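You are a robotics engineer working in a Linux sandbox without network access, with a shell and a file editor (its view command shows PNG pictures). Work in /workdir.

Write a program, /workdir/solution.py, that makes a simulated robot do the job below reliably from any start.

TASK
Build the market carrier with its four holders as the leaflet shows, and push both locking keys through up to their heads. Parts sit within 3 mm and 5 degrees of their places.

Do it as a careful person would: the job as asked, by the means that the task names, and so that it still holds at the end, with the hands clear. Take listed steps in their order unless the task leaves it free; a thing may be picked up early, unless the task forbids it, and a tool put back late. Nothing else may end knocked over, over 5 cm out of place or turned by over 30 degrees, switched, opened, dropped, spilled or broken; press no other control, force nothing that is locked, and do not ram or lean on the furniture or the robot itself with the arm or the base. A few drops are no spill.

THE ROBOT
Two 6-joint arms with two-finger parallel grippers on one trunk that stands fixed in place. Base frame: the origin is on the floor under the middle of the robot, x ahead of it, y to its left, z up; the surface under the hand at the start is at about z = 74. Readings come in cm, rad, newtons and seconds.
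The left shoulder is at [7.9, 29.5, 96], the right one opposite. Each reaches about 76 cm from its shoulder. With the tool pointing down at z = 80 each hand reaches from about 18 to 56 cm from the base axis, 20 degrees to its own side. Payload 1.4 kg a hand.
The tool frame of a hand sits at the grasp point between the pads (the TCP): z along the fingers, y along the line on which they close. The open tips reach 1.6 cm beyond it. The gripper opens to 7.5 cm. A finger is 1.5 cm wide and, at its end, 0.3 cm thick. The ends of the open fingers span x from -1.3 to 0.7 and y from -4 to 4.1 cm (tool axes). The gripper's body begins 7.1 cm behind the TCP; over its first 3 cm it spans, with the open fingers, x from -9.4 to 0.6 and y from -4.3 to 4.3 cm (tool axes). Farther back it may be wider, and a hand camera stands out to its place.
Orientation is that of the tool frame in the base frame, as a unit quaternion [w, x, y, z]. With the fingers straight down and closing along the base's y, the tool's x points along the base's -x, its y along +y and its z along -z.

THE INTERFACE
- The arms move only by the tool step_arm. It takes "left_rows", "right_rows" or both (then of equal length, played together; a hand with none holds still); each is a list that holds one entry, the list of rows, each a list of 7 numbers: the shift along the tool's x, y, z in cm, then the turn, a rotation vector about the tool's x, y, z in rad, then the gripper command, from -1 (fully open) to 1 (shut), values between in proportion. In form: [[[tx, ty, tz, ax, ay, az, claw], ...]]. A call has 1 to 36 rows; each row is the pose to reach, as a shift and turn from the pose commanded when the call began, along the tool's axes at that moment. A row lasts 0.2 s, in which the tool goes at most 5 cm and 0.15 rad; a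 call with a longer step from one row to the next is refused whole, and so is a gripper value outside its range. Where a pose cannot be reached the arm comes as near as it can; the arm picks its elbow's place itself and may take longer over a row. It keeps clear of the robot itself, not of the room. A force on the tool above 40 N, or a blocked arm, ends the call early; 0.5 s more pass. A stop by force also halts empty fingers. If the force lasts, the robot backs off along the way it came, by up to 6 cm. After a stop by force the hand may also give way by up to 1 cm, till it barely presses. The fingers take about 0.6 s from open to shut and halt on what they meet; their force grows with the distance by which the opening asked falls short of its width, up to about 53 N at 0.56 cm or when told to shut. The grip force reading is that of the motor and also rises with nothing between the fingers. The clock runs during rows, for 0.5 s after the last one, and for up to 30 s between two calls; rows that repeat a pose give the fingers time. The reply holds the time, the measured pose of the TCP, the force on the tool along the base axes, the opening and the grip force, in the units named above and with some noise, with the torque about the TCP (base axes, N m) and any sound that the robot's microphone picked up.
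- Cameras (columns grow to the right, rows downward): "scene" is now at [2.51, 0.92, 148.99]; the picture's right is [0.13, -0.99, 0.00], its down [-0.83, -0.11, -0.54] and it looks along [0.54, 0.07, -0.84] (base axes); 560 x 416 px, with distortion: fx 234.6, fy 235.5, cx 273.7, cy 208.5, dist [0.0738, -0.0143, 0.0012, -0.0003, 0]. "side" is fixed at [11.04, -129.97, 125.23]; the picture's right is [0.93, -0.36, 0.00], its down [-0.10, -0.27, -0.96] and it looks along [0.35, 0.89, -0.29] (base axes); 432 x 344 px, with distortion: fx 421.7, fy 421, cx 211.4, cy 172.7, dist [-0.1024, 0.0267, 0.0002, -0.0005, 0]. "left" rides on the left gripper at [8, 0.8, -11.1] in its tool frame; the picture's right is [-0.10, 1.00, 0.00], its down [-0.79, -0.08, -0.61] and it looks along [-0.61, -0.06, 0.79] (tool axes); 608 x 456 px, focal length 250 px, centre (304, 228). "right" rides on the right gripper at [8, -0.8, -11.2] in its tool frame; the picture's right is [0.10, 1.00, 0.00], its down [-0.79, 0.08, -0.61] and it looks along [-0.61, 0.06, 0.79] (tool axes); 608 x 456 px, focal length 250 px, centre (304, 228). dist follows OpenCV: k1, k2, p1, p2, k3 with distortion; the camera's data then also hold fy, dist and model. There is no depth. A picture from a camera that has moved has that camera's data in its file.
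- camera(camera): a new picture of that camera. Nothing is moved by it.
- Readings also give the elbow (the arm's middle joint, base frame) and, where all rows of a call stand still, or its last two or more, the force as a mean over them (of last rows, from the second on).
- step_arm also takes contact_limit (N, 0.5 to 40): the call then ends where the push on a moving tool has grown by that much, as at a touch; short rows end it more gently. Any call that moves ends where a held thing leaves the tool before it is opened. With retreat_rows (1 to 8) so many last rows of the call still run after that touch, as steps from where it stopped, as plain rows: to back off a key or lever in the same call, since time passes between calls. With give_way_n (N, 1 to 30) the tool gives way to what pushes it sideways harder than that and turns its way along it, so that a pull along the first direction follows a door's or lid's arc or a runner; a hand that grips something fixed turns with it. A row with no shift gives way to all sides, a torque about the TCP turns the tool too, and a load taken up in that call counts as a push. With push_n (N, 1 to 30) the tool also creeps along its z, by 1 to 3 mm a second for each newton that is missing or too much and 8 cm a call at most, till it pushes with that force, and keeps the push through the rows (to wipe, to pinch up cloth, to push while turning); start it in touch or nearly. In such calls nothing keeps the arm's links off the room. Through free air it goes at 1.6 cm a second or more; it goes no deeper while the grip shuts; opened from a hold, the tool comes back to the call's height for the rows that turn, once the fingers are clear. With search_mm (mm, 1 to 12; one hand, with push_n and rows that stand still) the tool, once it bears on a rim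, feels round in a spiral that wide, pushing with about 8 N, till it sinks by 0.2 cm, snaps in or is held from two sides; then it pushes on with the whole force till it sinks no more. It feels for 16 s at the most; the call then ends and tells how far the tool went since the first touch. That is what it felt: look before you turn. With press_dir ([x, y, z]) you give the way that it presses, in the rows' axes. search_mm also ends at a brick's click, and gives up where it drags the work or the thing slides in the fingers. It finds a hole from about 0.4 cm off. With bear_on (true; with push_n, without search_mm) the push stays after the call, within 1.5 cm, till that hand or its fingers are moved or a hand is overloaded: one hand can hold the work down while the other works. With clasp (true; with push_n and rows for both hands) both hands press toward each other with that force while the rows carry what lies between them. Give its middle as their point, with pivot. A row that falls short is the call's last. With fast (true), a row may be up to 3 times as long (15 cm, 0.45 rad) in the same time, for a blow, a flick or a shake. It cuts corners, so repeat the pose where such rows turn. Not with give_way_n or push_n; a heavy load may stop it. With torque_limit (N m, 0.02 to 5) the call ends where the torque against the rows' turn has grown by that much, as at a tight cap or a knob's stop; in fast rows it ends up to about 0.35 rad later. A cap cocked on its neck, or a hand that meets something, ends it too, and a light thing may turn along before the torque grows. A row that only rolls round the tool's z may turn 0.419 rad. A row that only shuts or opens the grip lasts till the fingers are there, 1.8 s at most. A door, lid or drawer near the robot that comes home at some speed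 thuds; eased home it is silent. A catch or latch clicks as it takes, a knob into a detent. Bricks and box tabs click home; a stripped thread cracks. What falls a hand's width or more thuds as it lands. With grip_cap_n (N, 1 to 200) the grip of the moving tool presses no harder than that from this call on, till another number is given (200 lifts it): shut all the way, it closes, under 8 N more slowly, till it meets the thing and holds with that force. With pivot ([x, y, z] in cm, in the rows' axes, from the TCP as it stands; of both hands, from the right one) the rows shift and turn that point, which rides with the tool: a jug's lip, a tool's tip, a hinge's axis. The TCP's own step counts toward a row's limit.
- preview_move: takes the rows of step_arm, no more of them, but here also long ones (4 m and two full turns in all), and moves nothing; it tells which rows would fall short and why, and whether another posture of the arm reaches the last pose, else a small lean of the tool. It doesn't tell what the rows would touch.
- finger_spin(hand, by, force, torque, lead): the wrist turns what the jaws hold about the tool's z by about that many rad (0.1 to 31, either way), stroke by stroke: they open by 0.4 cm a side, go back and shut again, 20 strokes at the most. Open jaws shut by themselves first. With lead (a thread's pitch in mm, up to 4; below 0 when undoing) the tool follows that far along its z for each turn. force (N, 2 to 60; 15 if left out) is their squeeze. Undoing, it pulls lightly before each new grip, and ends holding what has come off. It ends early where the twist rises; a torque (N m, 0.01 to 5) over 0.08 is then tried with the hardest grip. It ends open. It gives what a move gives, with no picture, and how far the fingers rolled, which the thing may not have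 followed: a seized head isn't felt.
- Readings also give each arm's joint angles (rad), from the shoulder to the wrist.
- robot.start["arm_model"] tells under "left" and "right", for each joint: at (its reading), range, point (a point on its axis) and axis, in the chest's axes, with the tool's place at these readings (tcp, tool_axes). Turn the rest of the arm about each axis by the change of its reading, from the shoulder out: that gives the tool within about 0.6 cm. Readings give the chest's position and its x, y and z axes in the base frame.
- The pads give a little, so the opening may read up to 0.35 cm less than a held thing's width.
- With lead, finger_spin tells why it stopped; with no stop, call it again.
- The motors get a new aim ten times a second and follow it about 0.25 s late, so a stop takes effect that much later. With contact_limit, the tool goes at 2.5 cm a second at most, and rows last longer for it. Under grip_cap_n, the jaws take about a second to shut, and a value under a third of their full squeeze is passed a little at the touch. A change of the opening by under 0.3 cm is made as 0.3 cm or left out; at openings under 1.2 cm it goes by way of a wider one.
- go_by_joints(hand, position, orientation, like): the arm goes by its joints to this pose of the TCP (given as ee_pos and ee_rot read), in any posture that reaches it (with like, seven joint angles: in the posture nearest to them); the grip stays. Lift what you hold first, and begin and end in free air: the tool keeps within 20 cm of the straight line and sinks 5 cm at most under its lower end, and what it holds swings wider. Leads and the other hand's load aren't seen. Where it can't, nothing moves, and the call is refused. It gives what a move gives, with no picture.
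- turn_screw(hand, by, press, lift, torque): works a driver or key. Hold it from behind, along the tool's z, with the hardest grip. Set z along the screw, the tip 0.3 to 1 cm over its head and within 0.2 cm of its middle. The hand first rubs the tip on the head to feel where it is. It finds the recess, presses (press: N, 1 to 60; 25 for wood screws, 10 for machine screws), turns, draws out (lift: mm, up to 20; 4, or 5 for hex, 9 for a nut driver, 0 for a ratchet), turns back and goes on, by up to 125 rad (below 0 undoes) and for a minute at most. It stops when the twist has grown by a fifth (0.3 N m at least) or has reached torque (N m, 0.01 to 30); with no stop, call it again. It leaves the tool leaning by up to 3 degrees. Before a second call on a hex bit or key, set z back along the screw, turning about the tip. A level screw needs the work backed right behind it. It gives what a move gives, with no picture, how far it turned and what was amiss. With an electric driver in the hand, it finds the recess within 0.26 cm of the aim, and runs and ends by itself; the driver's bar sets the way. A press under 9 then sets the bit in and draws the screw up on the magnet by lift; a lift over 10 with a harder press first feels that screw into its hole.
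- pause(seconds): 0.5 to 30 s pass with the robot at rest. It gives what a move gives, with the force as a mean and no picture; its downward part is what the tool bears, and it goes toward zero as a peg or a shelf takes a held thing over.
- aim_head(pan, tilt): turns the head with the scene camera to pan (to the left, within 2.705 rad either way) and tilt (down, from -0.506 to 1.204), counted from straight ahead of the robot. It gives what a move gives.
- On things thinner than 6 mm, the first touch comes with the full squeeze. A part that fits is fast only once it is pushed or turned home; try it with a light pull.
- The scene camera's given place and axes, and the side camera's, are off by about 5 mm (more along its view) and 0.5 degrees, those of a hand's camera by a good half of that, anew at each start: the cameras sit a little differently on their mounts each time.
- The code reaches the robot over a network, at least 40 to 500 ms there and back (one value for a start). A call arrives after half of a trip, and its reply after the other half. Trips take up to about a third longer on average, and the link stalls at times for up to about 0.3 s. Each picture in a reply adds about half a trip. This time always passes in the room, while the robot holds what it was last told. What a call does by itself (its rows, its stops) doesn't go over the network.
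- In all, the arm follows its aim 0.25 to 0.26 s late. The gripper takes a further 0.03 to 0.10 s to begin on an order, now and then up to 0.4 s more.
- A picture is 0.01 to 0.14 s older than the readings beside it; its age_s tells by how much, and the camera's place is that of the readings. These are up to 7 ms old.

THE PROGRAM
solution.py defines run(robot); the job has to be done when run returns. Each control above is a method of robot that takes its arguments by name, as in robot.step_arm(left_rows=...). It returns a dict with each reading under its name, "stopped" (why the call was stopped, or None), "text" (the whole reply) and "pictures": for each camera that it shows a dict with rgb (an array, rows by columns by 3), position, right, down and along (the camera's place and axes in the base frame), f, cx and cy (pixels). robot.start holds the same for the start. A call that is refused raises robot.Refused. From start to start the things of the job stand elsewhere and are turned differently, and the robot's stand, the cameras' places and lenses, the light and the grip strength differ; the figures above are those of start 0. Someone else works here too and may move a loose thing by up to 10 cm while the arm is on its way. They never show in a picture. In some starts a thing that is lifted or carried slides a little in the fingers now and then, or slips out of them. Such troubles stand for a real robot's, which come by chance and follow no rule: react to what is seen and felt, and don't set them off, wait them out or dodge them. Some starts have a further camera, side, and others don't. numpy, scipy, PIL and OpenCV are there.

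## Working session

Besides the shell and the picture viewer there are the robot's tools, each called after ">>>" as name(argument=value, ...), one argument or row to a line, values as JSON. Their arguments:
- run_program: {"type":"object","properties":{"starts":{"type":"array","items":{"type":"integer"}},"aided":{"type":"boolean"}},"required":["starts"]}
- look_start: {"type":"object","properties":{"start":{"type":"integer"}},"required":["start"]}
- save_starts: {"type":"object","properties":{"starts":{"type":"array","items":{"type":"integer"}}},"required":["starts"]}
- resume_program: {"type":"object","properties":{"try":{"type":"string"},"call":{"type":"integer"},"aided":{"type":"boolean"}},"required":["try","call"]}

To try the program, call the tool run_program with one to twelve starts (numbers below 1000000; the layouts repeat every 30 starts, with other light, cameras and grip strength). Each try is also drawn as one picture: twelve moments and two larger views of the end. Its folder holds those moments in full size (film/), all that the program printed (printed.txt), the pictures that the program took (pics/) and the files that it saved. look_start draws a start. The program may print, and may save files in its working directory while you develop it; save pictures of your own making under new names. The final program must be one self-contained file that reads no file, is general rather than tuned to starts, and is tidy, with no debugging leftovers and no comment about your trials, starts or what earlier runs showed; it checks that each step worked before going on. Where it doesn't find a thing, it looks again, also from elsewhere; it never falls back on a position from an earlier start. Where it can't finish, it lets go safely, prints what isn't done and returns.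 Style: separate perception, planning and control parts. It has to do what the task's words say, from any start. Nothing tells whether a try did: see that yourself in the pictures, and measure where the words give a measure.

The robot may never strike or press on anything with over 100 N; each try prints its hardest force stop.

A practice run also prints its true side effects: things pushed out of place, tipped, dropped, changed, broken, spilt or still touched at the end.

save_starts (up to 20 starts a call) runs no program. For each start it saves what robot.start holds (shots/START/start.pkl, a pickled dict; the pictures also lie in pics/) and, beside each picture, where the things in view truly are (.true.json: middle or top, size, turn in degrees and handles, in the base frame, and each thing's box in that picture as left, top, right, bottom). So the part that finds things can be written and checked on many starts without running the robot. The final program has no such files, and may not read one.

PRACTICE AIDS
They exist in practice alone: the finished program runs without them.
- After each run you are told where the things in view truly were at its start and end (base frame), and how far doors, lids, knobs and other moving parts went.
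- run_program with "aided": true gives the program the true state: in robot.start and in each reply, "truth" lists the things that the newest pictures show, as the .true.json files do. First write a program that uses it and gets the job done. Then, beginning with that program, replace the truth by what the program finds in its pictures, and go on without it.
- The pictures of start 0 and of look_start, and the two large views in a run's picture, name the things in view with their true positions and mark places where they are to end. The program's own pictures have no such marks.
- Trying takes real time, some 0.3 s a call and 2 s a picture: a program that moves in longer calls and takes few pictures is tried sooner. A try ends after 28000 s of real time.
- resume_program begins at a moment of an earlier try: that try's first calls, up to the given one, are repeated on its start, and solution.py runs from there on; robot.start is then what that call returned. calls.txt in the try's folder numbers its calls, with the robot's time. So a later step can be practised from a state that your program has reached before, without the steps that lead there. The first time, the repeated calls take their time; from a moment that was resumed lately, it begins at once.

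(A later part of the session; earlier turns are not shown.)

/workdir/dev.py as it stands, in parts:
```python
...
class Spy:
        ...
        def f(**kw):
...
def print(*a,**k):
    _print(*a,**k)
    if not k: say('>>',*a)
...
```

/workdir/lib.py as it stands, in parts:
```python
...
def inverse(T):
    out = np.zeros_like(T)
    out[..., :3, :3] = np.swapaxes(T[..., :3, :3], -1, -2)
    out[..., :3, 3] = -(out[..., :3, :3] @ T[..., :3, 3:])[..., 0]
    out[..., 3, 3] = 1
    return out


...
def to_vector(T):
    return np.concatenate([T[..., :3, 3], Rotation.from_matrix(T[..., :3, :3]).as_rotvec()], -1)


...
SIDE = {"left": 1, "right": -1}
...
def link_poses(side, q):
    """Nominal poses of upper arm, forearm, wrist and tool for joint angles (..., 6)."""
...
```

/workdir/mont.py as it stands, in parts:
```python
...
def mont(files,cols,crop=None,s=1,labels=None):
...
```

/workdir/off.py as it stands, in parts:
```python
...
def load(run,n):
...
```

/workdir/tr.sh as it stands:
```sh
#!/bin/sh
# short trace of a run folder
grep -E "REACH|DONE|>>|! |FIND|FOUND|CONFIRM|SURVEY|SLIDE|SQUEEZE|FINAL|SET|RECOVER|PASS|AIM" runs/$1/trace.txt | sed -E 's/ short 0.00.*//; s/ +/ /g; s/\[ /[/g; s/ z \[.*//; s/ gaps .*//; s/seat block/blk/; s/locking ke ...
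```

```bash
cd /workdir && ./tr.sh 027_start25 150 | head -50; echo; ./tr.sh 027_start16 150 | grep -v "ok1$"
```

```text
 AIM #5 right [35. -30. 116.]
 CONFIRM? upright [61.3 -17.4 75.4] up [0.94 0.35 0. ]
 CONFIRMED True [61.3, -17.8, 75.4] -160.0 90 [74.0, 76.8]
 CONFIRM? upright [28.6 -13.4 76.3] up [0.98 -0.16 0.12]
 CONFIRMED True [28.6, -13.7, 76.3] 94.0 83 [73.8, 78.7]
SURVEY #59 missing [] off [] least seen [(5, 'block'), (7, 'block')]
#59 upright [59.8 -14.7 77. ] right c5.17 w4.6 [-1.1 -0. 15. ] SET [27.4 -48. 74.7] up0
#89 upright [31.1 -11.4 77.8] right c3.04 w4.6 [0.3 0. 15. ] SET [24.3 -29.3 74.7] up0
#117 blk [28.6 48.8 77. ] left c2.06 w4.4 [0. 0. 2.4] ok1
#157 blk [44.5 49.2 76.7] left c8.83 w5.3 [0. 2.3 2.1]
>> Mishap: the fingers missed the blk
RECOVER #172
#174 blk [44.5 49.1 76.7] left c8.87 w5.3 [0. -2.3 2.1]
>> Mishap: no clear path for the left arm
RECOVER #178
#180 blk [28.8 36. 76.9] left c0.79 w5.3 [0. 0. 2.1] SET [48.3 22.4 74. ] up1
#207 blk [48.1 22. 77. ] left c1.69 w5.3 [0. 0. 2.4] ok1
#243 holder [59.2 42.5 87.7] left c0.70 w0.7 [0. -3.5 13.2] SET [25.8 46.9 74. ] up1
#273 blk [48.9 51.4 76.9] left c2.11 w4.4 [0. 0. 2.1]
>> Mishap: the blk won't go into its seat
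RECOVER #403 SET [43.1 49.2 74. ] up1
#421 blk [43.2 49.4 76.9] left c2.89 w4.4 [0. 0. 2.1] SET [47.9 47.8 74. ] up1
#450 blk [47.5 47.7 77. ] left c1.54 w4.4 [0. 0. 2.4] ok1
#488 holder [29.9 24.9 87.8] left c0.62 w0.7 [0. -3.5 13.2] SET [55.7 48.9 74. ] up1
#517 blk [24.4 22.5 76.9] left c1.05 w4.4 [0. 0. 2.1] ok1
#555 long [41.8 -18.9 78.9] left c1.64 w0.8 [5. 0. 3.7]
 AIM #575 left [54. 8. 84.] ok1
#592 long [44.6 -23.6 79.3] right c0.76 w0.8 [-1.6 0. 3.7] ok1
#631 long [47.1 -28.2 79.3] right c0.69 w0.8 [1.6 0. 3.7] ok1
#669 cross [42.3 -31.7 78.6] right c1.02 w0.7 [2.6 0. 3. ] ok1
#708 holder [54.7 45.3 87.6] left c0.58 w0.7 [0. 3.5 13.2]
 AIM #710 left [35. 30. 116.] ok1
#751 holder [39.7 41.5 87.8] left c0.55 w0.7 [4.2 0. 13.2] ok1
#790 holder [52.1 29.6 87.6] left c0.47 w0.7 [0. 3.5 13.2] ok1
#830 holder [28.9 45.1 87.8] left c0.57 w0.7 [0. 3.5 13.2] ok1
#868 upright [32.7 -48. 75.7] right c4.83 w4.6 [0.6 0. 6. ] SET [26.3 23.3 74.7] up0
#899 upright [33.5 33.2 76. ] left c3.61 w4.6 [0.5 0. 12. ] ok1
#937 upright [23.8 -41.5 76. ] right c3.32 w4.6 [0.5 0. 12. ] ok1
#975 handle bar [27.2 3.8 75.7] left c1.87 w3.4 [2. 0. 1.4] ok1
#1019 key [22. -7.4 75.9] left c1.87 w1.6 [-1. 0. 1.4] ok97.1]
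SQUEEZE short 2.48
#1056 key [44.1 12.5 98. ] left c0.61 w3.4 [-0.3 0. 2.2] ok0.05
#1074 key [20.8 2.9 76.7] left c1.35 w1.9 [-1. 0. 1.9] SET [32.7 25.4 74. ] up1
#1102 key [31.6 24.8 76.4] right c2.03 w1.9 [-1. 0. 2.] ok97.1]
SQUEEZE short 2.36
#1139 key [44.7 -6.8 97.8] right c0.66 w3.4 [-0.3 0. 2. ] ok0.04
#1157 stall card [31.6 -24.4 78.6] right c1.77 w0.2 [0. 0. 2.8] ok1
FINAL [] upr[0.0 -0.0 -0.0|0.2 0.2 0.1] upr[0.0 0.0 -0.0|0.0 0.1 -0.1] bar[1.1 -0.5 0.3|-0.4 -0.1 -0.0] key[-0.1 -0.9 0.4|0.1 -0.2 -0.3] key[-0.0 -0.1
>> calls 1208 t 2507.4


 CONFIRM? upright [66.7 -3.6 74.7] up [1. 0. 0.]
 CONFIRMED True [66.3, -3.7, 74.7] -62.0 90 [74.0, 75.4]
SURVEY #49 missing [] off [] least seen [(4, 'block'), (5, 'block')]
#49 handle bar [34.2 6.2 76.1] right c1.35 w3.4 [0. 0. 1.4] SET [40.6 -43.6 74. ] up1
SLIDE [45. 4. 74.]
#78 carrier floor [42.5 0.8 76.5] left c0.31 w4.3 [-5.6 8.7 2. ]
SLIDE shove [1.2 -7.4 0. ]
#96 upright [66.5 9.1 75.7] left c1.30 w0.0 [0.5 -1.4 24.2]
FIND #108 upright [65.3 -14.8 74.7]
 CONFIRM? upright [66.1 -9.4 74.7] up [1. 0. 0.]
 CONFIRMED True [65.7, -9.4, 74.7] -101.0 90 [74.0, 75.4]
 FOUND [63.8 -20.5 74.7] up-0.0
SLIDE shove [-4.4 0.9 0. ]
#128 upright [68.5 -14.7 75.9] right c1.80 w0.0 [0.6 3.8 7.1]
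FIND #141 upright [63.8 -20.7 74.7]
 CONFIRM? upright [64.6 -8.8 74.7] up [-1. -0. 0.]
 CONFIRMED True [64.2, -8.9, 74.7] -109.0 90 [74.0, 75.4]
 FOUND [60.9 -19.6 74.7] up0.0
#193 blk [33.1 50.8 77.2] left c1.60 w5.3 [0. 0. 2.4]
FIND #202 blk [33.4 51.1 74. ]
 CONFIRM? blk [32.5 42.4 75.6] up [0. 0. 1.]
 CONFIRMED True [32.1, 42.1, 75.6] 128.0 0 [74.0, 77.2]
 FOUND [32.5 42.4 74. ] up1.0
>> Mishap: a thing was not where it had been
RECOVER #219
#321 long [41.9 -16. 79.5] left c4.44 w0.8 [1.6 0. 3.7]
 ! 340 stopped in row 5 (left hand): the held thing left the tool; the commanded pose is now the measured one {'stopped in row 5 (left hand)': 'the he
>> Mishap: the left arm was stopped
RECOVER #340
FIND #341 long [55.1 4.4 76.6]
 AIM #344 left [56. 4. 103.]
 CONFIRM? long [59.6 4.8 75.4] up [0.05 0.96 0.26]
 CONFIRMED True [59.3, 4.8, 75.4] -100.0 76 [73.9, 76.9]
 FOUND [61.9 4.4 74.8] up0.3
#361 long [58.3 -2.7 77.1] right c8.22 w4.8 [-7. -1. 2.4]
 PASS [33.8 7.6 93.9] w0.8 c12.0 [5. 0. 3.7]
#720 upright [62.5 -14.4 75.8] right c9.46 w4.6 [0.6 0. 6. ] SET [28.5 -9.4 74.7] up0
#749 upright [28.5 2.6 75.9] right c4.28 w4.6 [0.4 0. 12. ]
#827 key [35.2 34.8 76.7] left c1.95 w1.9 [-1. 0. 2.2] ok97.1]
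SQUEEZE short 2.43
#866 key [45.1 14.1 98. ] left c0.62 w3.4 [-0.3 0. 2.2] ok0.04
#885 key [27.7 24.5 76.4] right c1.96 w1.9 [-1. 0. 2.] ok97.1]
SQUEEZE short 2.36
#920 key [45.5 -5.3 97.8] right c0.66 w3.4 [-0.3 0. 2. ] ok0.04
FINAL ['key'] upr[-0.0 -0.0 -0.0|0.0 0.1 0.1] upr[0.0 0.0 -0.0|-0.2 0.2 0.1] bar[-0.5 0.2 0.5|0.0 0.1 0.1] key[1.1 -1.2 1.7|-5.0 0.4 3.1] key[1.3 0.7 
FINAL [] upr[0.0 -0.0 -0.0|0.0 0.1 0.1] upr[0.0 0.0 -0.0|-0.1 0.1 0.1] bar[-0.3 -0.0 0.5|-0.3 0.0 0.2] key[-0.1 -0.5 0.4|-0.1 0.2 -0.0] key[0.3 1.5 0.
>> calls 1005 t 1811.7
```

```bash
cd /workdir && cat mont.py w.sh; grep -n "REACH #755" -A75 runs/027_start20/trace.txt | cut -c1-150
```

```text
import sys,cv2,numpy as np
def mont(files,cols,crop=None,s=1,labels=None):
    ims=[]
    for i,f in enumerate(files):
        im=cv2.imread(f) if isinstance(f,str) else f
        if crop: im=im[crop[1]:crop[3],crop[0]:crop[2]]
        im=cv2.resize(im,None,fx=s,fy=s,interpolation=cv2.INTER_CUBIC if s>=1 else cv2.INTER_AREA)
        if labels: cv2.putText(im,str(labels[i]),(5,18),0,0.6,(0,255,255),2)
        ims.append(im)
    h=max(i.shape[0] for i in ims); w=max(i.shape[1] for i in ims)
    ims=[cv2.copyMakeBorder(i,0,h-i.shape[0],0,w-i.shape[1],0) for i in ims]
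    while len(ims)%cols: ims.append(np.zeros_like(ims[0]))
    return np.vstack([np.hstack(ims[i:i+cols]) for i in range(0,len(ims),cols)])
#!/bin/sh
# start/worked lines of one kind of part
awk -v k="$2" '/^REACH/{on=($0~k)} on&&/REACH|INSERT|start|worked|DONE/' runs/$1/trace.txt | sed -E 's/ +/ /g; s/\[ /[/g; s/ #[0-9]+//; s/worked /w /; s/ short.*//' | awk '/^ start/{printf "\n%s",$0;next} /^REACH/{printf "\n%s",$0;next} {printf "%s",$0}' | cut -c1-200; echo
480:REACH #755 t1525 holder [61.2 47.6 82.5] left c4.28 w3.1 [-2.6  3.2  8.5] z [ 0.9 -0.3 -0.3]
481-    o329s 68/80 fl 74/80 #758
482-    o330l 56/70 fl - #760
483-    o331s 76/90 fl 73/80 #761
484-    o332l 80/104 fl - #763
485-    o333s 76/87 fl 73/80 #764
486-    at [1.3 -0.3 0.1|0.2 -0.8 -0.5]
487-    o334l 63/86 fl - #770
488-    held [-2.4 0.6 1.4|-1.9 0.2 -0.1] gap 2.96
489-  INSERT [5.6 5.  1.8] z [ 1.  -0.  -0.3]
490-    o335l 57/86 fl - #773 [45.5 10.5 96.7|0.4 -1.6 5.6]  
491-    o336s 55/73 fl 38/41 #774 [45.3 10.9 96.5|0.8 -1.5 5.3]  
492-  AIM #776 left [36.  9. 92.]
493-    o337l 53/88 fl - #777 [9.0 9.6 57.7|0.9 -0.5 0.0]  
494-    o338s 53/72 fl 32/34 #778 [8.9 9.9 57.6|1.2 -0.4 -0.0]  
495-    o339l 57/90 fl - #780 [9.2 10.1 57.4|1.2 -0.5 0.1]  
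496-    o340r 142/240 fl 98/128 #781 [9.0 11.8 56.9|2.3 -0.4 -0.3]  
497-   try 1
498-    o341l 39/54 fl - #783 [4.4 0.3 24.9|-0.2 -0.7 0.6]  
499-    o342r 149/228 fl 92/109 #784 [4.1 2.1 24.3|1.0 -0.4 0.5]  
500-    o343l 41/53 fl - #789 [-0.3 -1.9 26.4|-0.7 0.1 0.1]  
501-    o344r 161/230 fl 73/90 #790 [-0.6 -0.8 25.8|0.0 0.3 -0.2]  
502-    o345l 42/53 fl - #794 [-0.8 -0.8 26.5|-0.1 0.8 0.3]  
503-    o346r 173/244 fl 71/90 #795 [-1.1 0.2 26.0|0.6 1.0 0.2]  
504-    start #796 [-0.8 0.3 26.0|0.6 0.8 0.3]  
505-    o347l 32/40 fl 24/36 #798 [1.1 -0.1 0.4|0.1 -0.6 -0.3]  
506-    o348r 156/215 fl 72/90 #799 [0.8 0.2 0.1|0.1 -0.4 -0.4]  
507-    worked True #799 [0.8 0.2 0.1|0.1 -0.4 -0.4]  F[-2.  2.  6.]
508-    o349l 49/62 fl 32/41 #803 [0.2 -0.1 0.1|0.4 0.3 -0.2]  
509-    o350r 187/249 fl 82/101 #804 [0.1 0.2 -0.1|0.2 0.3 -0.4]  
510-  DONE holder tries 1 short 0.00
511-REACH #804 t1612 upright [ 71.8 -17.7  93.8] right c1.44 w1.4 [ 0.  0. 20.] z [1.  0.1 0. ]
512-    o351s 32/36 fl 48/51 #808
513-    o352r 51/60 fl - #810
514-    o353s 30/35 fl 48/51 #811
515-    o354r 59/64 fl - #813
516-    o355s 20/25 fl 48/51 #814
517-    at [-0.9 -0.2 0.2|-0.0 0.0 -0.2]
518-    o356r 46/50 fl - #819
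519-    held [-0.3 -0.0 0.3|-0.1 0.3 0.1] gap 1.37
520-  INSERT [11.8  0.   0.6] z [ 1.  -0.1  0. ]
521-    o357r 44/46 fl - #821 [109.1 7.7 97.4|-1.4 -15.5 17.3]  
522-    o358s - fl - #822 [109.1 7.7 97.4|-1.4 -15.5 17.3]  
523-    o359r 43/46 fl - !hol #824 [16.2 -0.6 30.1|0.1 0.2 -0.1]  
524-    o360s 10/13 fl - #825 [16.1 -0.3 29.7|0.0 0.2 -0.2]  
525-    o361r 45/48 fl - !hol #827 [16.3 -0.0 29.9|0.2 0.1 -0.2]  
526-    o362l 90/126 fl 67/109 #828 [16.4 -1.8 29.1|-0.5 0.0 -0.8]  
527-   try 1
528-    o363r 57/63 fl - #830 [-4.1 -4.3 20.3|-4.8 8.1 0.4]  
529-    o364l 73/106 fl 76/113 #831 [-4.1 -2.6 19.1|-4.6 8.0 0.4]  
530-    start #835 [-4.4 -4.2 18.1|-5.0 8.1 0.4]  
531-    o365r 52/63 fl - #837 [-0.1 2.1 1.4|-0.8 0.5 0.0]  
532-    o366l 76/106 fl 70/108 #838 [0.2 -0.5 1.2|-1.5 0.4 -0.1]  
533-    worked True #838 [0.2 -0.5 1.2|-1.5 0.4 -0.1]  F[1. 5. 1.]
534-    o367r 54/64 fl - #842 [0.0 -0.0 -0.0|0.2 0.2 -0.0]  
535-    o368l 123/171 fl 90/136 #843 [0.0 -0.0 0.0|0.3 0.1 -0.1]  
536-  DONE upright tries 1 short 0.00 [46.5, 16.6, 85.8] 87.0 0 [74.5, 97.2]
537-REACH #843 t1692 upright [ 68.7 -23.6  86. ] right c1.17 w4.6 [ 0.  0. 12.] z [ 0.8 -0.6 -0.3]
538-    o369s 41/50 fl 48/51 #846
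539-    o370r 100/109 fl - #848
540-    o371s - fl 48/51 #849
541-    o372r 98/107 fl - #851
542-    o373s 16/19 fl 49/52 #852
543-    at [0.3 -0.1 0.3|-0.4 0.4 0.2]
544-    o374r 50/54 fl - #861
545-    held [-0.1 -0.1 0.3|-0.1 -0.0 -0.0] gap 4.54
546-  INSERT [-11.8   0.    0.6] z [ 0.   1.  -0.3]
547-    o375r 49/54 fl - #863 [53.8 36.5 52.3|-4.1 -13.0 -12.4]  
548-    o376s 29/39 fl 48/51 #864 [53.5 36.5 52.1|-4.2 -12.5 -12.0]  
549-    o377r 43/53 fl - #866 [17.1 0.6 28.4|-0.1 -0.1 -0.4]  
550-    o378s 29/36 fl 44/47 #867 [17.0 0.6 28.2|-0.1 0.1 -0.4]  
551-    o379r 45/52 fl - #869 [15.7 1.0 28.4|0.1 0.6 -0.3]  
552-    o380l 125/159 fl 93/126 #870 [18.5 1.0 28.7|0.1 -0.2 -1.2]  
553-   try 1
554-    o381r 43/51 fl - #872 [-3.7 3.4 17.0|4.9 8.7 -0.8]  
555-    o382l 99/137 fl 90/121 #873 [-1.2 3.3 17.4|4.9 7.7 -1.0]  
```

View /workdir/runs/027_start20/film.png

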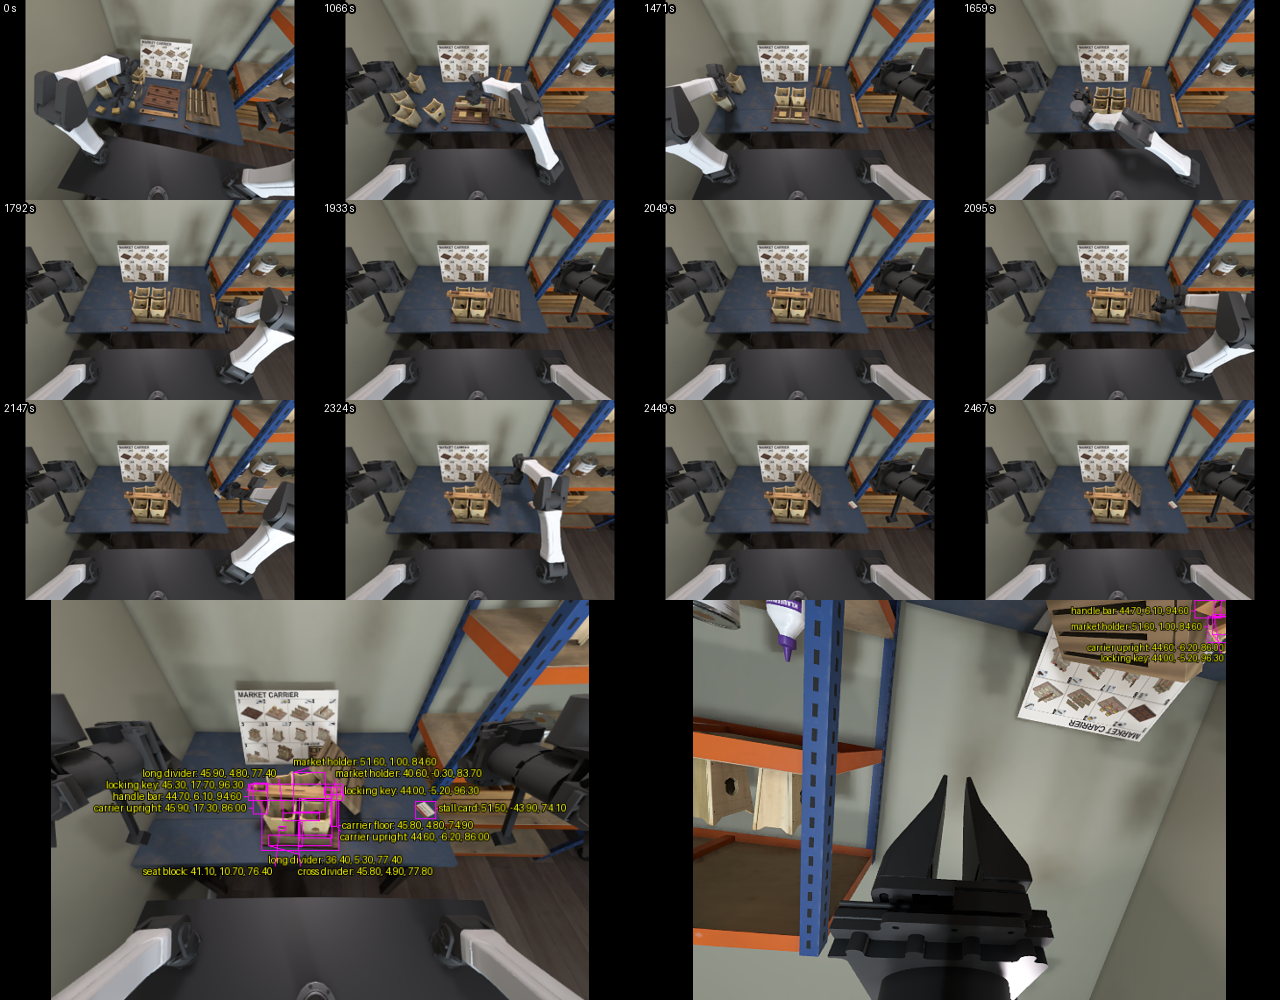

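```bash
cd /workdir && grep -n "REACH #1043" -A28 runs/027_start20/trace.txt | cut -c1-150; python3 - <<'E'
import pickle,numpy as np,glob
from off import *
from mont import mont
L=pickle.load(open('runs/027_start20/log.pkl','rb'))
for l in L:
    if 1050<=l[0]<=1062 and l[1]=='right': print(l[0],link_poses(-1,l[3])[3][:3,3].round(1),link_poses(-1,l[3])[3][:3,2].round(2),l[5],l[6])
fs=[f for f in sorted(glob.glob('runs/027_start20/pics/*.png'),key=lambda f:int(f.split('/')[-1].split('_')[0])) if 1047<=int(f.split('/')[-1].split('_')[0])<=1062]
print([f.split('/')[-1] for f in fs])
cv2.imwrite('v/a.jpg',mont(fs[-6:],3,labels=[f.split('/')[-1] for f in fs[-6:]]))
E
```

```text
669:REACH #1043 t2083 stall card [ 39.6 -20.2  79.4] right c1.62 w0.2 [1.8 0.  3.9] z [ 0.2  0.8 -0.5]
670-    o459s - fl 42/46 #1045
671-    o460r 18/29 fl 54/63 #1047
672-    o461s - fl 42/46 #1048
673-    o462r 19/28 fl 21/30 #1050
674-    o463s - fl 42/46 #1051
675-    at [0.7 1.2 0.1|-0.1 0.2 0.1]
676-    o464r 17/26 fl 24/40 !rac #1058
677-    held [-0.0 -0.0 0.0|0.2 -0.0 -0.1] gap 0.11
678-  INSERT [ 0.   0.  20.2] z [ 0.   0.9 -0.5]
679-  AIM #1060 right [ 49.  -8. 100.]
680-    o465r 23/27 fl - !hol !hol !bar !key #1061 [110.3 54.6 9.9|8.3 -9.2 -12.9] sway[0.2 0.9 0.2] 
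681-    o466s 11/13 fl 43/51 !rac* !hol #1062 [110.1 61.2 14.7|8.3 -8.6 -12.8] sway[ 0.1 -5.7 -3.1] 
682-FIND #1062 rack [ 53.9 -26.5  74. ]
683-    o467s 11/13 fl 42/50 !rac* !hol #1063 [109.8 61.6 15.0|8.4 -8.7 -12.8] sway[ 0.4 -6.2 -2.8] 
684-    o468l - fl - #1064 [109.8 61.6 15.0|8.4 -8.7 -12.8] sway[ 0.4 -6.2 -2.8] 
685-    o469r 23/27 fl - !hol !hol !key #1065 [110.1 66.5 8.9|8.3 -8.6 -12.9] sway[  0.2 -10.9   3.1] 
686-    o470l 40/61 fl 34/57 !rac** #1068 [355.6 -49.5 181.7|8.6 0.6 -85.0] sway[  0.2 -10.9   3.2] 
687->> Mishap: the rack can't be found
688-RECOVER #1068
689-    o471r 22/26 fl - !hol #1069
690-  SET [ 52.8 -46.7  74. ] up1
691-    o472r 23/26 fl - !rac** !hol #1072
692-    o473s 15/16 fl 40/47 !hol #1073
693-    o474r 22/26 fl 23/41 !rac !hol #1075
694-    o475s - fl 40/47 !hol !hol #1076
695-    o476r MISS fl 36/50 !rac !hol !car* #1084
696-FIND #1084 stall card [ 52.8 -46.7  74. ]
697-    o477s - fl 41/47 !hol #1085
1052 [ 38.6 -22.5  80.7] [ 0.24  0.84 -0.49] [0.1 0.4 2.6] 1.69
1053 [ 39.4 -19.8  79.4] [ 0.24  0.84 -0.49] [ 0.7 -2.5  3.3] 1.69
1054 [ 39.1 -19.8  79.1] [ 0.23  0.84 -0.49] [-0.6 -0.4  2. ] 1.69
1055 [ 39.2 -19.9  79.3] [ 0.23  0.84 -0.49] [ 2.2 -0.6 -3.2] 1.69
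1056 [ 39.2 -19.9  79.3] [ 0.23  0.84 -0.49] [2.2 0.2 0.5] 0.1
1057 [ 38.6 -20.3  81.4] [ 0.22  0.81 -0.54] [ 2.  -0.4 -8.8] 0.11
1059 [49.1 -8.  99.7] [ 0.28  0.75 -0.6 ] [ -4.6 -11.9  -4. ] 0.1
['1052_left.png', '1053_right.png', '1056_scene.png', '1058_right.png', '1059_scene.png', '1061_right.png', '1062_scene.png']
```

View /workdir/v/a.jpg

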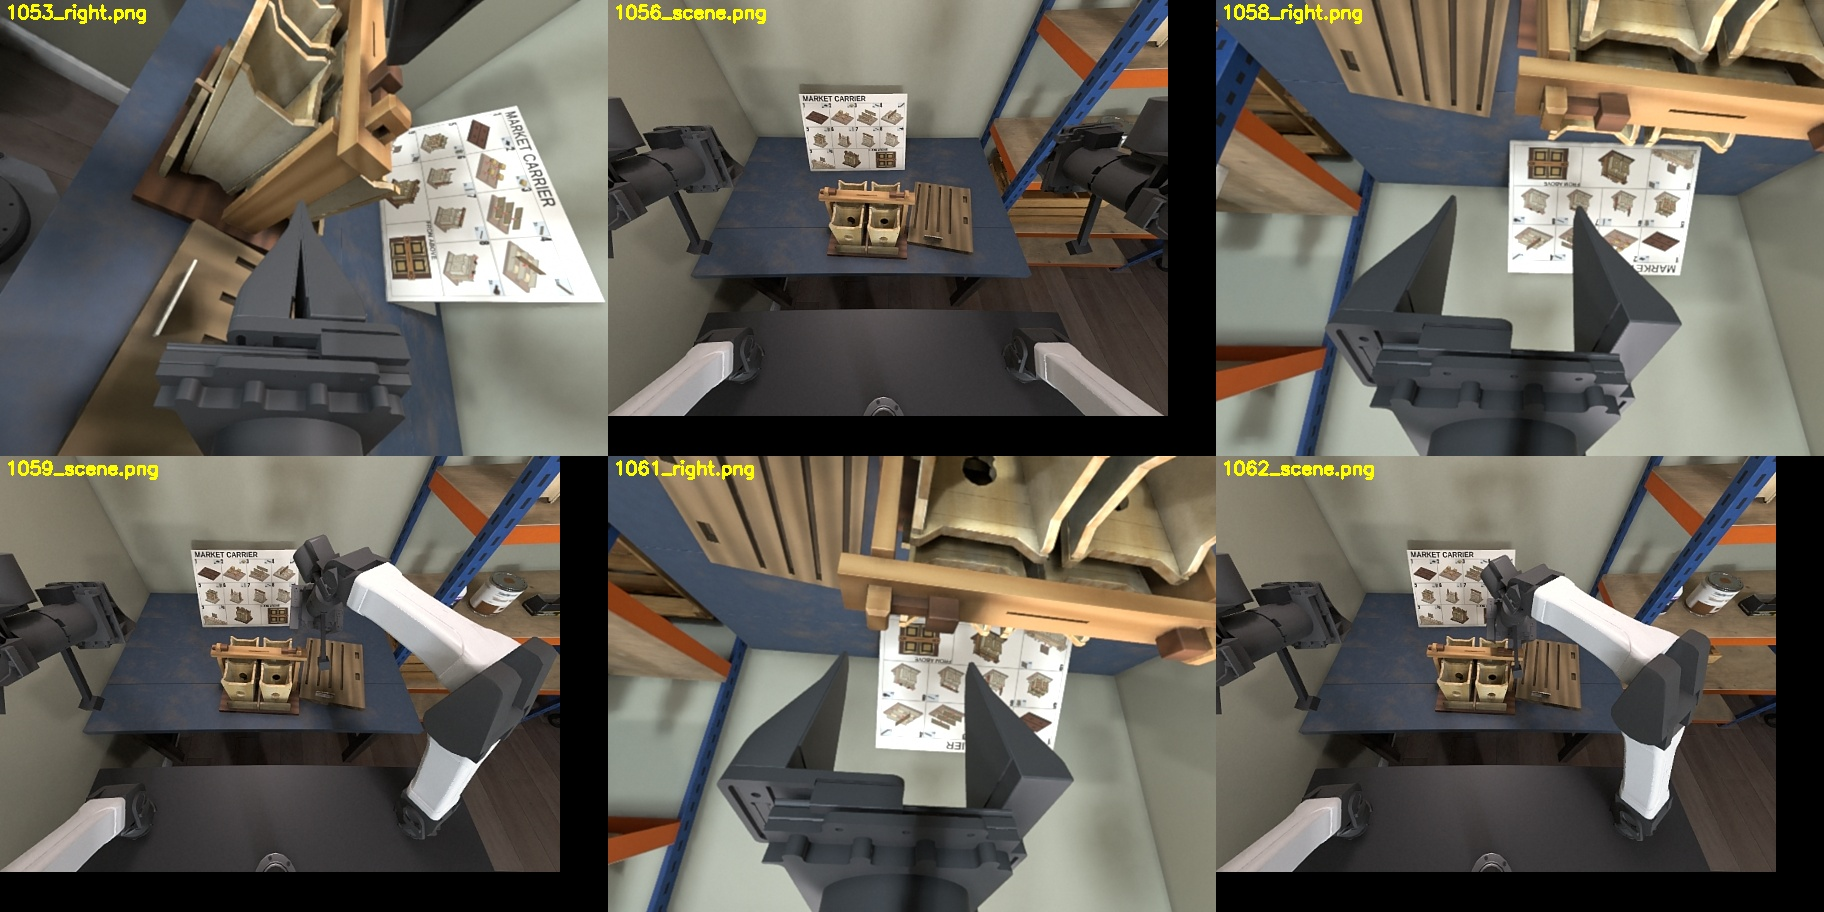

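```bash
cd /workdir && cat > ov.py <<'E'
import sys,cv2,glob,os
from mont import mont
d=glob.glob('runs/%s'%sys.argv[1])[0]; ns=[int(a) for a in sys.argv[2:]]
ns=[n for n in ns if os.path.exists(d+'/o%03d.jpg'%n)]
cv2.imwrite('v/a.jpg',mont([d+'/o%03d.jpg'%n for n in ns],2 if len(ns)<=4 else 3,s=.62 if len(ns)<=4 else .45,labels=ns))
E
python3 ov.py 027_start20 462 464 465 466; sed -n '/^RACK/,/^$/p;/^CARD/,/^$/p' src/c1_kit.py | cut -c1-220; cat src/f0_arm.py
```

```text
RACK_SLOT_STEP, RACK_CARD = 4.2, (-14.8, 6.3, 1.4)

RACK = Shape(rack_pieces(), twins=(EYE,))
BLOCK = Shape([cuboid(both(1.5), both(1.5), (0, 1.0)), cuboid(both(2.65), both(2.2), (1.0, 2.84)),
               frustum((2.65, 2.2), 2.84, (2.4, 1.95), 3.2)], [ON_HEAD, ON_SIDE, ON_END])
LONG = Shape(carved((both(10.6), both(0.375), (0, 4.8)), [(both(0.45), both(1), (2.8, 6))]), [ON_SIDE, ON_HEAD])
CROSS = Shape(carved((both(10.7), both(0.37), (0, 4.0)),
                     [(both(0.45, k * GROOVE_V), both(1), (-1, 2.0)) for k in (-1, 0, 1)]), [ON_SIDE, ON_HEAD])
HOLDER = Pierced(holder_pieces(), [turn(0, np.pi / 2 - 0.061), turn(1, np.pi / 2 - 0.081), ON_HEAD],
                 [span(-a, a, -b, b, z - 3.95, z) for z in (3.95, 7.9, 11.85, 15.8) for a, b in [holder_half(z)]])
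UPRIGHT = Shape(upright_pieces(), [ON_END, ON_SIDE],
                [span(-0.7, 0.7, -2.3, 2.3, 0, 19.0), span(-0.7, 0.7, -1.0, 1.0, 19.0, 22.7)])
BAR = Shape(bar_pieces(), [ON_HEAD, ON_SIDE])
KEY = Shape(key_pieces(), [ON_SIDE, inverse(ON_SIDE), ON_HEAD, ON_END],
            [span(-1.95, 0, -0.8, 0.8, 0, 1.8), span(0, 2.85, -0.4, 0.4, 0, 0.8)], twins=(EYE,))
CARD = Shape([cuboid(both(3.0), both(0.1), (0, 5.0))], [ON_SIDE], twins=(EYE,))
CARD = Shape([cuboid(both(3.0), both(0.1), (0, 5.0))], [ON_SIDE], twins=(EYE,))


RACK_LOAD = [(CROSS, shift(0, 0, 1.0)), *[(LONG, shift(0, k * RACK_SLOT_STEP, 1.0)) for k in (1, 2, 3)],
             (CARD, turn(2, -np.pi / 2, RACK_CARD))]
FULL_RACK = Shape(RACK.pieces + [apply(T, c) for shape, T in RACK_LOAD[:4] for c in shape.pieces], twins=(EYE,))

# ======================================================================================
# Control: driving the arms
# ======================================================================================

class Trouble(Exception):
    """A move or a step did not work out; the message says which."""


def read_pose(reply, hand):
    w, x, y, z = reply[hand + "_ee_rot"]
    return pose(Rotation.from_quat([x, y, z, w]).as_matrix(), reply[hand + "_ee_pos"])


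class Friction:
    """How far each joint comes to rest short of its command, learned from the moves so far."""

    def __init__(self):
        self.weights = 1e-3 * np.array([(5.5, 0, 0), (4, 2, 0), (10, 1, -0.7), (14, 0, 0), (15, 0, 0), (13, 0, 0)])
        self.covariance = np.tile(np.diag(np.array([5e-3, 1e-3, 0.7e-3]) ** 2), (6, 1, 1))

    @staticmethod
    def features(q, way):
        torques = gravity_torques(q)
        return np.stack([way, way * np.abs(torques), torques], -1)

    def lag(self, q, way):
        return (self.features(q, way) * self.weights).sum(-1)

    def learn(self, q, way, lag):
        features = self.features(q, way) * (np.abs(way) > 0.95)[:, None]
        reach = np.einsum("jab,jb->ja", self.covariance, features)
        gain = reach / ((reach * features).sum(1) + 4.5e-3 ** 2)[:, None]
        self.weights += gain * np.clip(lag - self.lag(q, way), -0.015, 0.015)[:, None]
        self.covariance -= gain[:, :, None] * reach[:, None]


class Arm:
    """One arm. It is commanded in motor angles, which go to the robot as rows of tool poses.

    The joints are springs with friction, so each command leads the posture that it is meant to give.
    """

    STIFFNESS = np.array([80.0, 80.0, 80.0, 20.0, 20.0, 20.0])
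    SUBSETS = np.array(list(itertools.product((0.0, 1.0), repeat=6)))

    def __init__(self, rig, hand, reply):
        self.rig, self.hand, self.side = rig, hand, SIDE[hand]
        self.aim = read_pose(reply, hand)
        self.q, self.drive, self.way = joint_angles(self.side, self.aim), np.zeros(6), np.zeros(6)
        self.friction = Friction()
        self.read(reply)
        self.opening, self.was_stopped = self.gap, False

    def read(self, reply):
        self.reading = read_pose(reply, self.hand)
        q = joint_angles(self.side, self.reading)
        self.drive = np.clip(self.drive + np.where(np.abs(q - self.q) > 0.0015, (q - self.q) / 0.0025, 0), -1, 1)
        self.q, self.gap = q, reply[self.hand + "_finger_gap"]
        self.force = np.array(reply[self.hand + "_contact_force"])
        self.readings = list(reply[self.hand + "_joint angles"])

    @property
    def model(self):
        return self.rig.scene.arms[self.hand]

    @property
    def command(self):
        return joint_angles(self.side, self.aim)

    def tool(self):
        return self.model.tool(self.q, self.drive)

    def jacobian(self, q, point):
        """Shift of a point that rides on the tool, and the tool's turn (rows), for each joint (columns)."""
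        return adjoint(shift(*-point)) @ self.model.twists(q)

    def flexure(self, q, point, force):
        """How far the commands have to lead for the tool to exert this force at the point."""
        return self.jacobian(q, point)[:3].T @ force / 100 / self.STIFFNESS

    def load_flexure(self, q):
        load = self.rig.scene.held(self.hand)
        if load is None:
            return np.zeros(6)
        return self.flexure(q, apply(self.model.tool(q) @ load.local, load.shape.middle), UP * load.shape.weight)

    def lag(self, q, way):
        return self.friction.lag(q, way) + self.load_flexure(q)

    def play(self, postures, **options):
        """Command these motor angles, one to a row."""
        poses = [self.aim]
        for T in link_poses(self.side, np.clip(postures, Q_LOW + 0.01, Q_HIGH - 0.01))[3]:
            distance, angle = separation(poses[-1], T)
            count = int(max(distance / 4.8, angle / 0.145)) + 1
            poses += list(blend(poses[-1], T, np.arange(1, count + 1) / count))
        claw = np.clip(1 - 2 * self.opening / FULL_GAP, -1, 1)
        for first in range(1, len(poses), 36):
            batch = np.array(poses[first:first + 36])
            rows = np.c_[to_vector(inverse(self.aim) @ batch), np.full(len(batch), claw)]
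            try:
                reply = self.rig.robot.step_arm(**{self.hand + "_rows": [rows.tolist()]}, **options)
            except self.rig.robot.Refused as refusal:
                raise Trouble(f"a move of the {self.hand} arm was refused: {refusal}") from refusal
            self.aim = batch[-1]
            self.rig.note(reply)
            if reply["stopped"] or any("out of reach" in key for key in reply):
                self.aim, self.way, self.was_stopped = self.reading, np.zeros(6), True
                raise Trouble(f"the {self.hand} arm " + ("was stopped" if reply["stopped"] else "fell short"))

    def commands(self, postures):
        """Commands that take the joints through these motor angles, and the way that each goes last."""
        rest, way, out = self.q, self.way, []
        surplus = np.clip(self.command - rest - self.lag(rest, way), -0.008, 0.008) * np.abs(way)
        for q in postures:
            step = np.where(np.abs(q - rest) > 0.0012, q - rest, 0)
            surplus = surplus * (step * way >= 0) * np.exp(-np.abs(step) / 0.1)
            rest, way = rest + step, np.where(step, np.sign(step), way)
            out.append(rest + self.lag(rest, way) + surplus)
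        return np.array(out), way

    def follow(self, postures, **options):
        """Pass through these motor angles and come to rest."""
        start = self.q
        commands, self.way = self.commands(postures)
        self.play(np.vstack([commands, commands[-1:]]), **options)
        if len(postures) > 3 and self.rig.scene.held(self.hand) is None:
            moving = np.abs(postures[-1] - postures[-3]) > 0.005
            self.friction.learn(self.q, self.way * moving * (travel(start, self.q) > 10), self.command - self.q)

    def postures(self, tools):
        """Motor angles for a run of tool poses, with the joints' play taken up as they go."""
        q = self.model.solve(tools, self.drive)
        if limit_margin(q).min() < 0:
            raise Trouble(f"a pose is out of the {self.hand} arm's reach")
        steps = np.diff(np.vstack([self.q, q]), axis=0) / 0.0025
        drives = list(itertools.accumulate(steps, lambda drive, step: np.clip(drive + step, -1, 1), initial=self.drive))
        return self.model.solve(tools, np.array(drives[1:]))

    def glide(self, *stops, step=0.6, **options):
        """Take the tool on straight lines through these poses."""
        self.follow(self.postures(lines([self.tool(), *stops], step)), **options)

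    def bear(self, tools, points, forces):
        """Take the tool through these poses while it exerts the forces at the points."""
        postures = self.postures(tools)
        commands, self.way = self.commands(postures)
        commands += [self.flexure(*row) for row in zip(postures, points, forces)]
        self.play(np.vstack([commands, commands[-1:]]))

    def settle(self, target, point, tolerance=0.1, lever=3.0, rounds=5):
        """Nudge the joints till the tool is at the target, above all at the point. Returns the miss.

        A joint that breaks loose jumps a little, so each round moves only those that promise a gain.
        """
        weights = np.array([1, 1, 0.4, lever, lever, lever])
        for done in range(rounds + 1):
            miss = weights * to_vector(shift(*-point) @ target @ inverse(self.tool()) @ shift(*point))
            if np.linalg.norm(miss) < tolerance or done == rounds:
                break
            rows = weights[:, None] * self.jacobian(self.q, point)
            parts = rows * self.SUBSETS[:, None]
            steps = np.linalg.solve(parts.transpose(0, 2, 1) @ parts + 2 * np.eye(6), (miss @ parts)[..., None])[..., 0]
            scatter = self.SUBSETS * 0.002 * np.linalg.norm(rows, axis=0)
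            best = np.argmin(((miss - steps @ rows.T) ** 2).sum(1) + (scatter ** 2).sum(1))
            if best == 0:
                break
            step = steps[best]
            back = (step * self.way <= 0) & (self.SUBSETS[best] > 0)
            self.way = np.where(back, np.sign(step), self.way)
            goal = np.where(back, self.q + self.lag(self.q, self.way), self.command)
            self.play([goal + step - self.model.errors[ArmModel.PLAY] * back * (self.way - self.drive)] * 2)
        return np.linalg.norm(miss)

    def relax(self):
        """Stay as it is, without bearing on anything."""
        self.way = np.zeros(6)
        self.play([self.q + self.lag(self.q, self.way)] * 2)

    def keep_aim(self):
        """Set the robot's commanded pose outright where it has parted from the aim. The hand has to be in free air.

        That happens at a stop, and without a word where the robot keeps a row clear of its own body.
        """
        if self.was_stopped or np.abs(self.command - self.q - self.lag(self.q, self.way)).max() > 0.022:
            aim = link_poses(self.side, np.clip(self.q + self.lag(self.q, np.zeros(6)), Q_LOW + 0.01, Q_HIGH - 0.01))[3]
            x, y, z, w = Rotation.from_matrix(aim[:3, :3]).as_quat()
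            with contextlib.suppress(self.rig.robot.Refused):
                self.rig.note(self.rig.robot.go_by_joints(hand=self.hand, position=aim[:3, 3].tolist(),
                                                          orientation=[w, x, y, z], like=self.readings))
                self.aim, self.way, self.was_stopped = aim, np.zeros(6), False

    def set_opening(self, opening, **options):
        self.opening = opening
        self.play([self.command] * 4, **options)


class Rig:
    """The robot, and what its cameras have told about the scene."""

    def __init__(self, robot):
        self.robot = robot
        start = robot.start
        self.arms = {hand: Arm(self, hand, start) for hand in SIDE}
        self.lenses = {hand: Picture(hand, start["pictures"][hand], None) for hand in SIDE}
        seats = {hand: inverse(arm.reading) @ self.lenses[hand].given for hand, arm in self.arms.items()}
        self.scene = Scene(seats, self.postures())

    def postures(self):
        return {hand: (arm.q, arm.drive, arm.gap) for hand, arm in self.arms.items()}

    def note(self, reply=None):
        for arm in self.arms.values():
            if reply is not None:
                arm.read(reply)
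        self.scene.moved(self.postures())

    def photo(self, camera):
        return Picture(camera, self.robot.camera(camera=camera)["pictures"][camera], self.postures())
```

View /workdir/v/a.jpg

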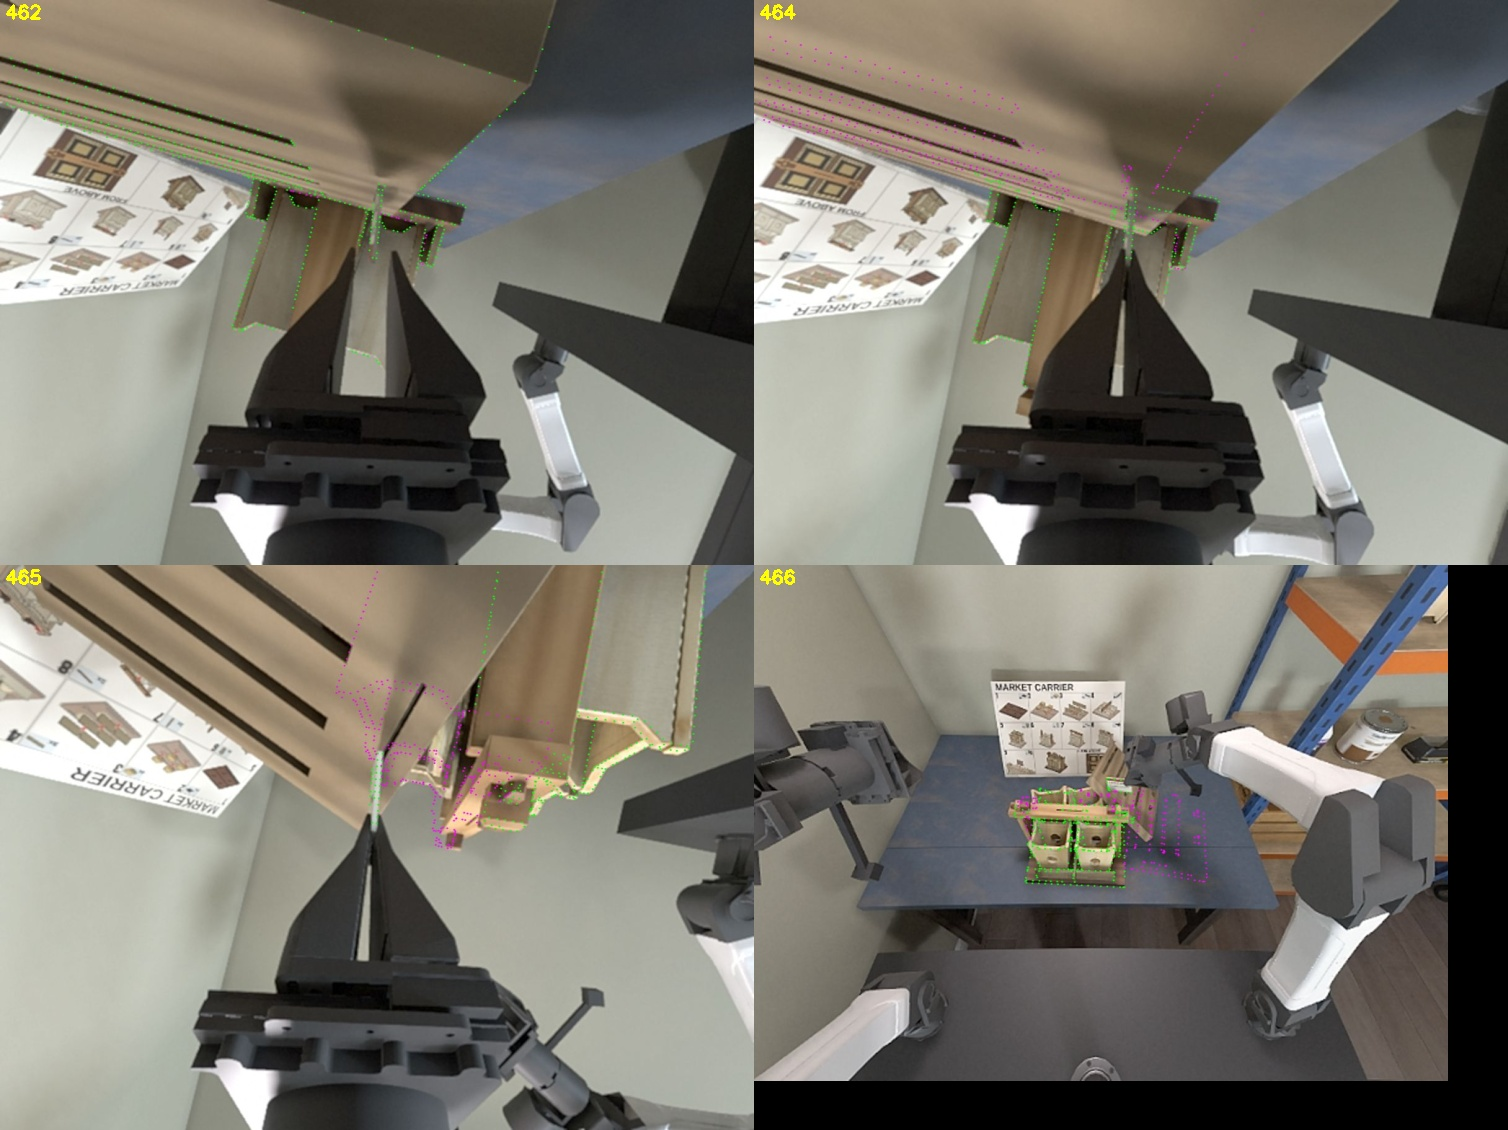

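```bash
cd /workdir && sed -n '/^def rack_pieces/,/^$/p' src/c1_kit.py; cat > lift.py <<'E'
import pickle,glob,collections
from off import *
R=collections.defaultdict(list)
for f in sorted(glob.glob('runs/02[2-9]*/log.pkl')+glob.glob('runs/0[3-9]*/log.pkl')):
    L=pickle.load(open(f,'rb'))
    for h in SIDE:
        M=[l for l in L if l[1]==h]
        for a,b in zip(M,M[1:]):
            if len(b)>7 and a[7] is None and b[7] is not None:
                T0,T1,C1=[link_poses(SIDE[h],q)[3] for q in (a[3],b[3],b[2])]
                R[b[7]].append((T1[2,3]-T0[2,3],b[5][2],np.linalg.norm((T1-T0)[:2,3]),np.degrees(to_vector(T1@inverse(T0))[3:]),f[5:16]))
for k,v in R.items():
    v.sort(key=lambda r:r[0]); print(k,len(v),np.percentile([r[0] for r in v],[10,50,90]),np.percentile([r[1] for r in v],[10,50,90]))
    for r in v[:8 if 'card' in k else 3]: print('    %.2f F%.1f side %.2f'%r[:3],r[3],r[4])
E
python3 lift.py
```

```text
def rack_pieces():
    slots = [(both(10.78), both(0.475, k * RACK_SLOT_STEP), (1.0, 3)) for k in range(4)]
    mortises = [(both(1.58, x), both(0.78, -5.6), (1.2, 3)) for x in (-4.0, 6.1)]
    card = (both(0.16, RACK_CARD[0]), both(3.15, RACK_CARD[1]), (RACK_CARD[2], 3))
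    return carved(((-16.5, 12.1), (-7.8, 14.6), (0, 2.4)), slots + mortises + [card])

seat block 143 [3.33 3.48 3.63] [-3.9 -3.2 -2.5]
    3.06 F-3.4 side 0.37 [-0.13  0.89 -0.08] 024_start26
    3.12 F-3.4 side 0.29 [-0.34  0.34 -0.33] 027_start1/
    3.12 F-4.2 side 0.48 [-0.68  0.14 -0.22] 025_start5/
long divider 83 [3.35 3.52 3.81] [-4.08 -3.4  -2.8 ]
    -19.44 F-0.3 side 14.91 [-6.45 97.07 38.73] 027_start20
    -9.81 F-0.6 side 20.75 [-6.62 55.02 27.01] 027_start16
    3.12 F-3.5 side 0.33 [-0.27  0.26  0.17] 024_start20
holder 109 [3.14 3.4  3.55] [-5.2 -4.5 -3.9]
    2.71 F-4.5 side 0.35 [ 0.04  1.34 -0.6 ] 026_start16
    2.93 F-4.0 side 0.20 [-0.31  0.77  0.02] 025_start6/
    2.96 F-5.9 side 0.32 [-0.04  1.34  0.09] 025_start5/
handle bar 40 [3.32 3.46 3.72] [-4.41 -3.6  -2.99]
    3.13 F-5.3 side 0.40 [0.51 0.68 0.22] 024_start9/
    3.18 F-3.6 side 0.08 [-0.16  0.16  0.  ] 024_start14
    3.26 F-4.7 side 0.26 [0.1  0.77 0.02] 024_start14
locking key 59 [3.42 3.52 3.71] [-3.52 -2.8  -2.18]
    3.32 F-2.1 side 0.25 [ 0.47 -0.03  0.13] 024_start14
    3.36 F-3.9 side 0.06 [ 0.19  0.3  -0.  ] 027_start7/
    3.36 F-2.6 side 0.30 [-0.14  0.26  0.06] 025_start6/
cross divider 22 [3.39 3.51 3.73] [-3.99 -3.2  -2.32]
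    3.25 F-3.8 side 0.24 [-0.11  0.47 -0.04] 025_start6/
    3.36 F-3.2 side 0.13 [0.11 0.25 0.06] 025_start20
    3.39 F-2.8 side 0.29 [0.11 0.22 0.02] 024_start9/
upright 47 [3.08 3.34 3.64] [-4.6  -3.8  -2.76]
    -2.66 F-1.3 side 22.91 [ 51.94 -22.8   11.74] 027_start7/
    2.89 F-3.8 side 0.09 [-0.16  1.37 -0.02] 027_start20
    3.02 F-4.6 side 0.28 [-0.16  0.74  0.43] 027_start8/
stall card 17 [3.24 3.61 3.89] [-3.56 -2.7  -2.06]
    2.08 F-8.8 side 0.75 [-2.61  1.79 -0.1 ] 027_start20
    3.23 F-2.3 side 0.33 [0.41 0.14 0.55] 025_start6/
    3.25 F-3.8 side 0.08 [-0.36  0.69 -0.42] 024_start9/
    3.28 F-2.9 side 0.17 [-0.43  0.56 -0.31] 027_start7/
    3.52 F-2.5 side 0.25 [-0.32  0.11 -0.23] 027_start25
    3.54 F-2.7 side 0.34 [0.06 0.14 0.12] 027_start16
    3.57 F-3.0 side 0.16 [0.01 0.15 0.06] 025_start0/
    3.57 F-2.0 side 0.04 [ 0.16  0.21 -0.08] 025_start13
```

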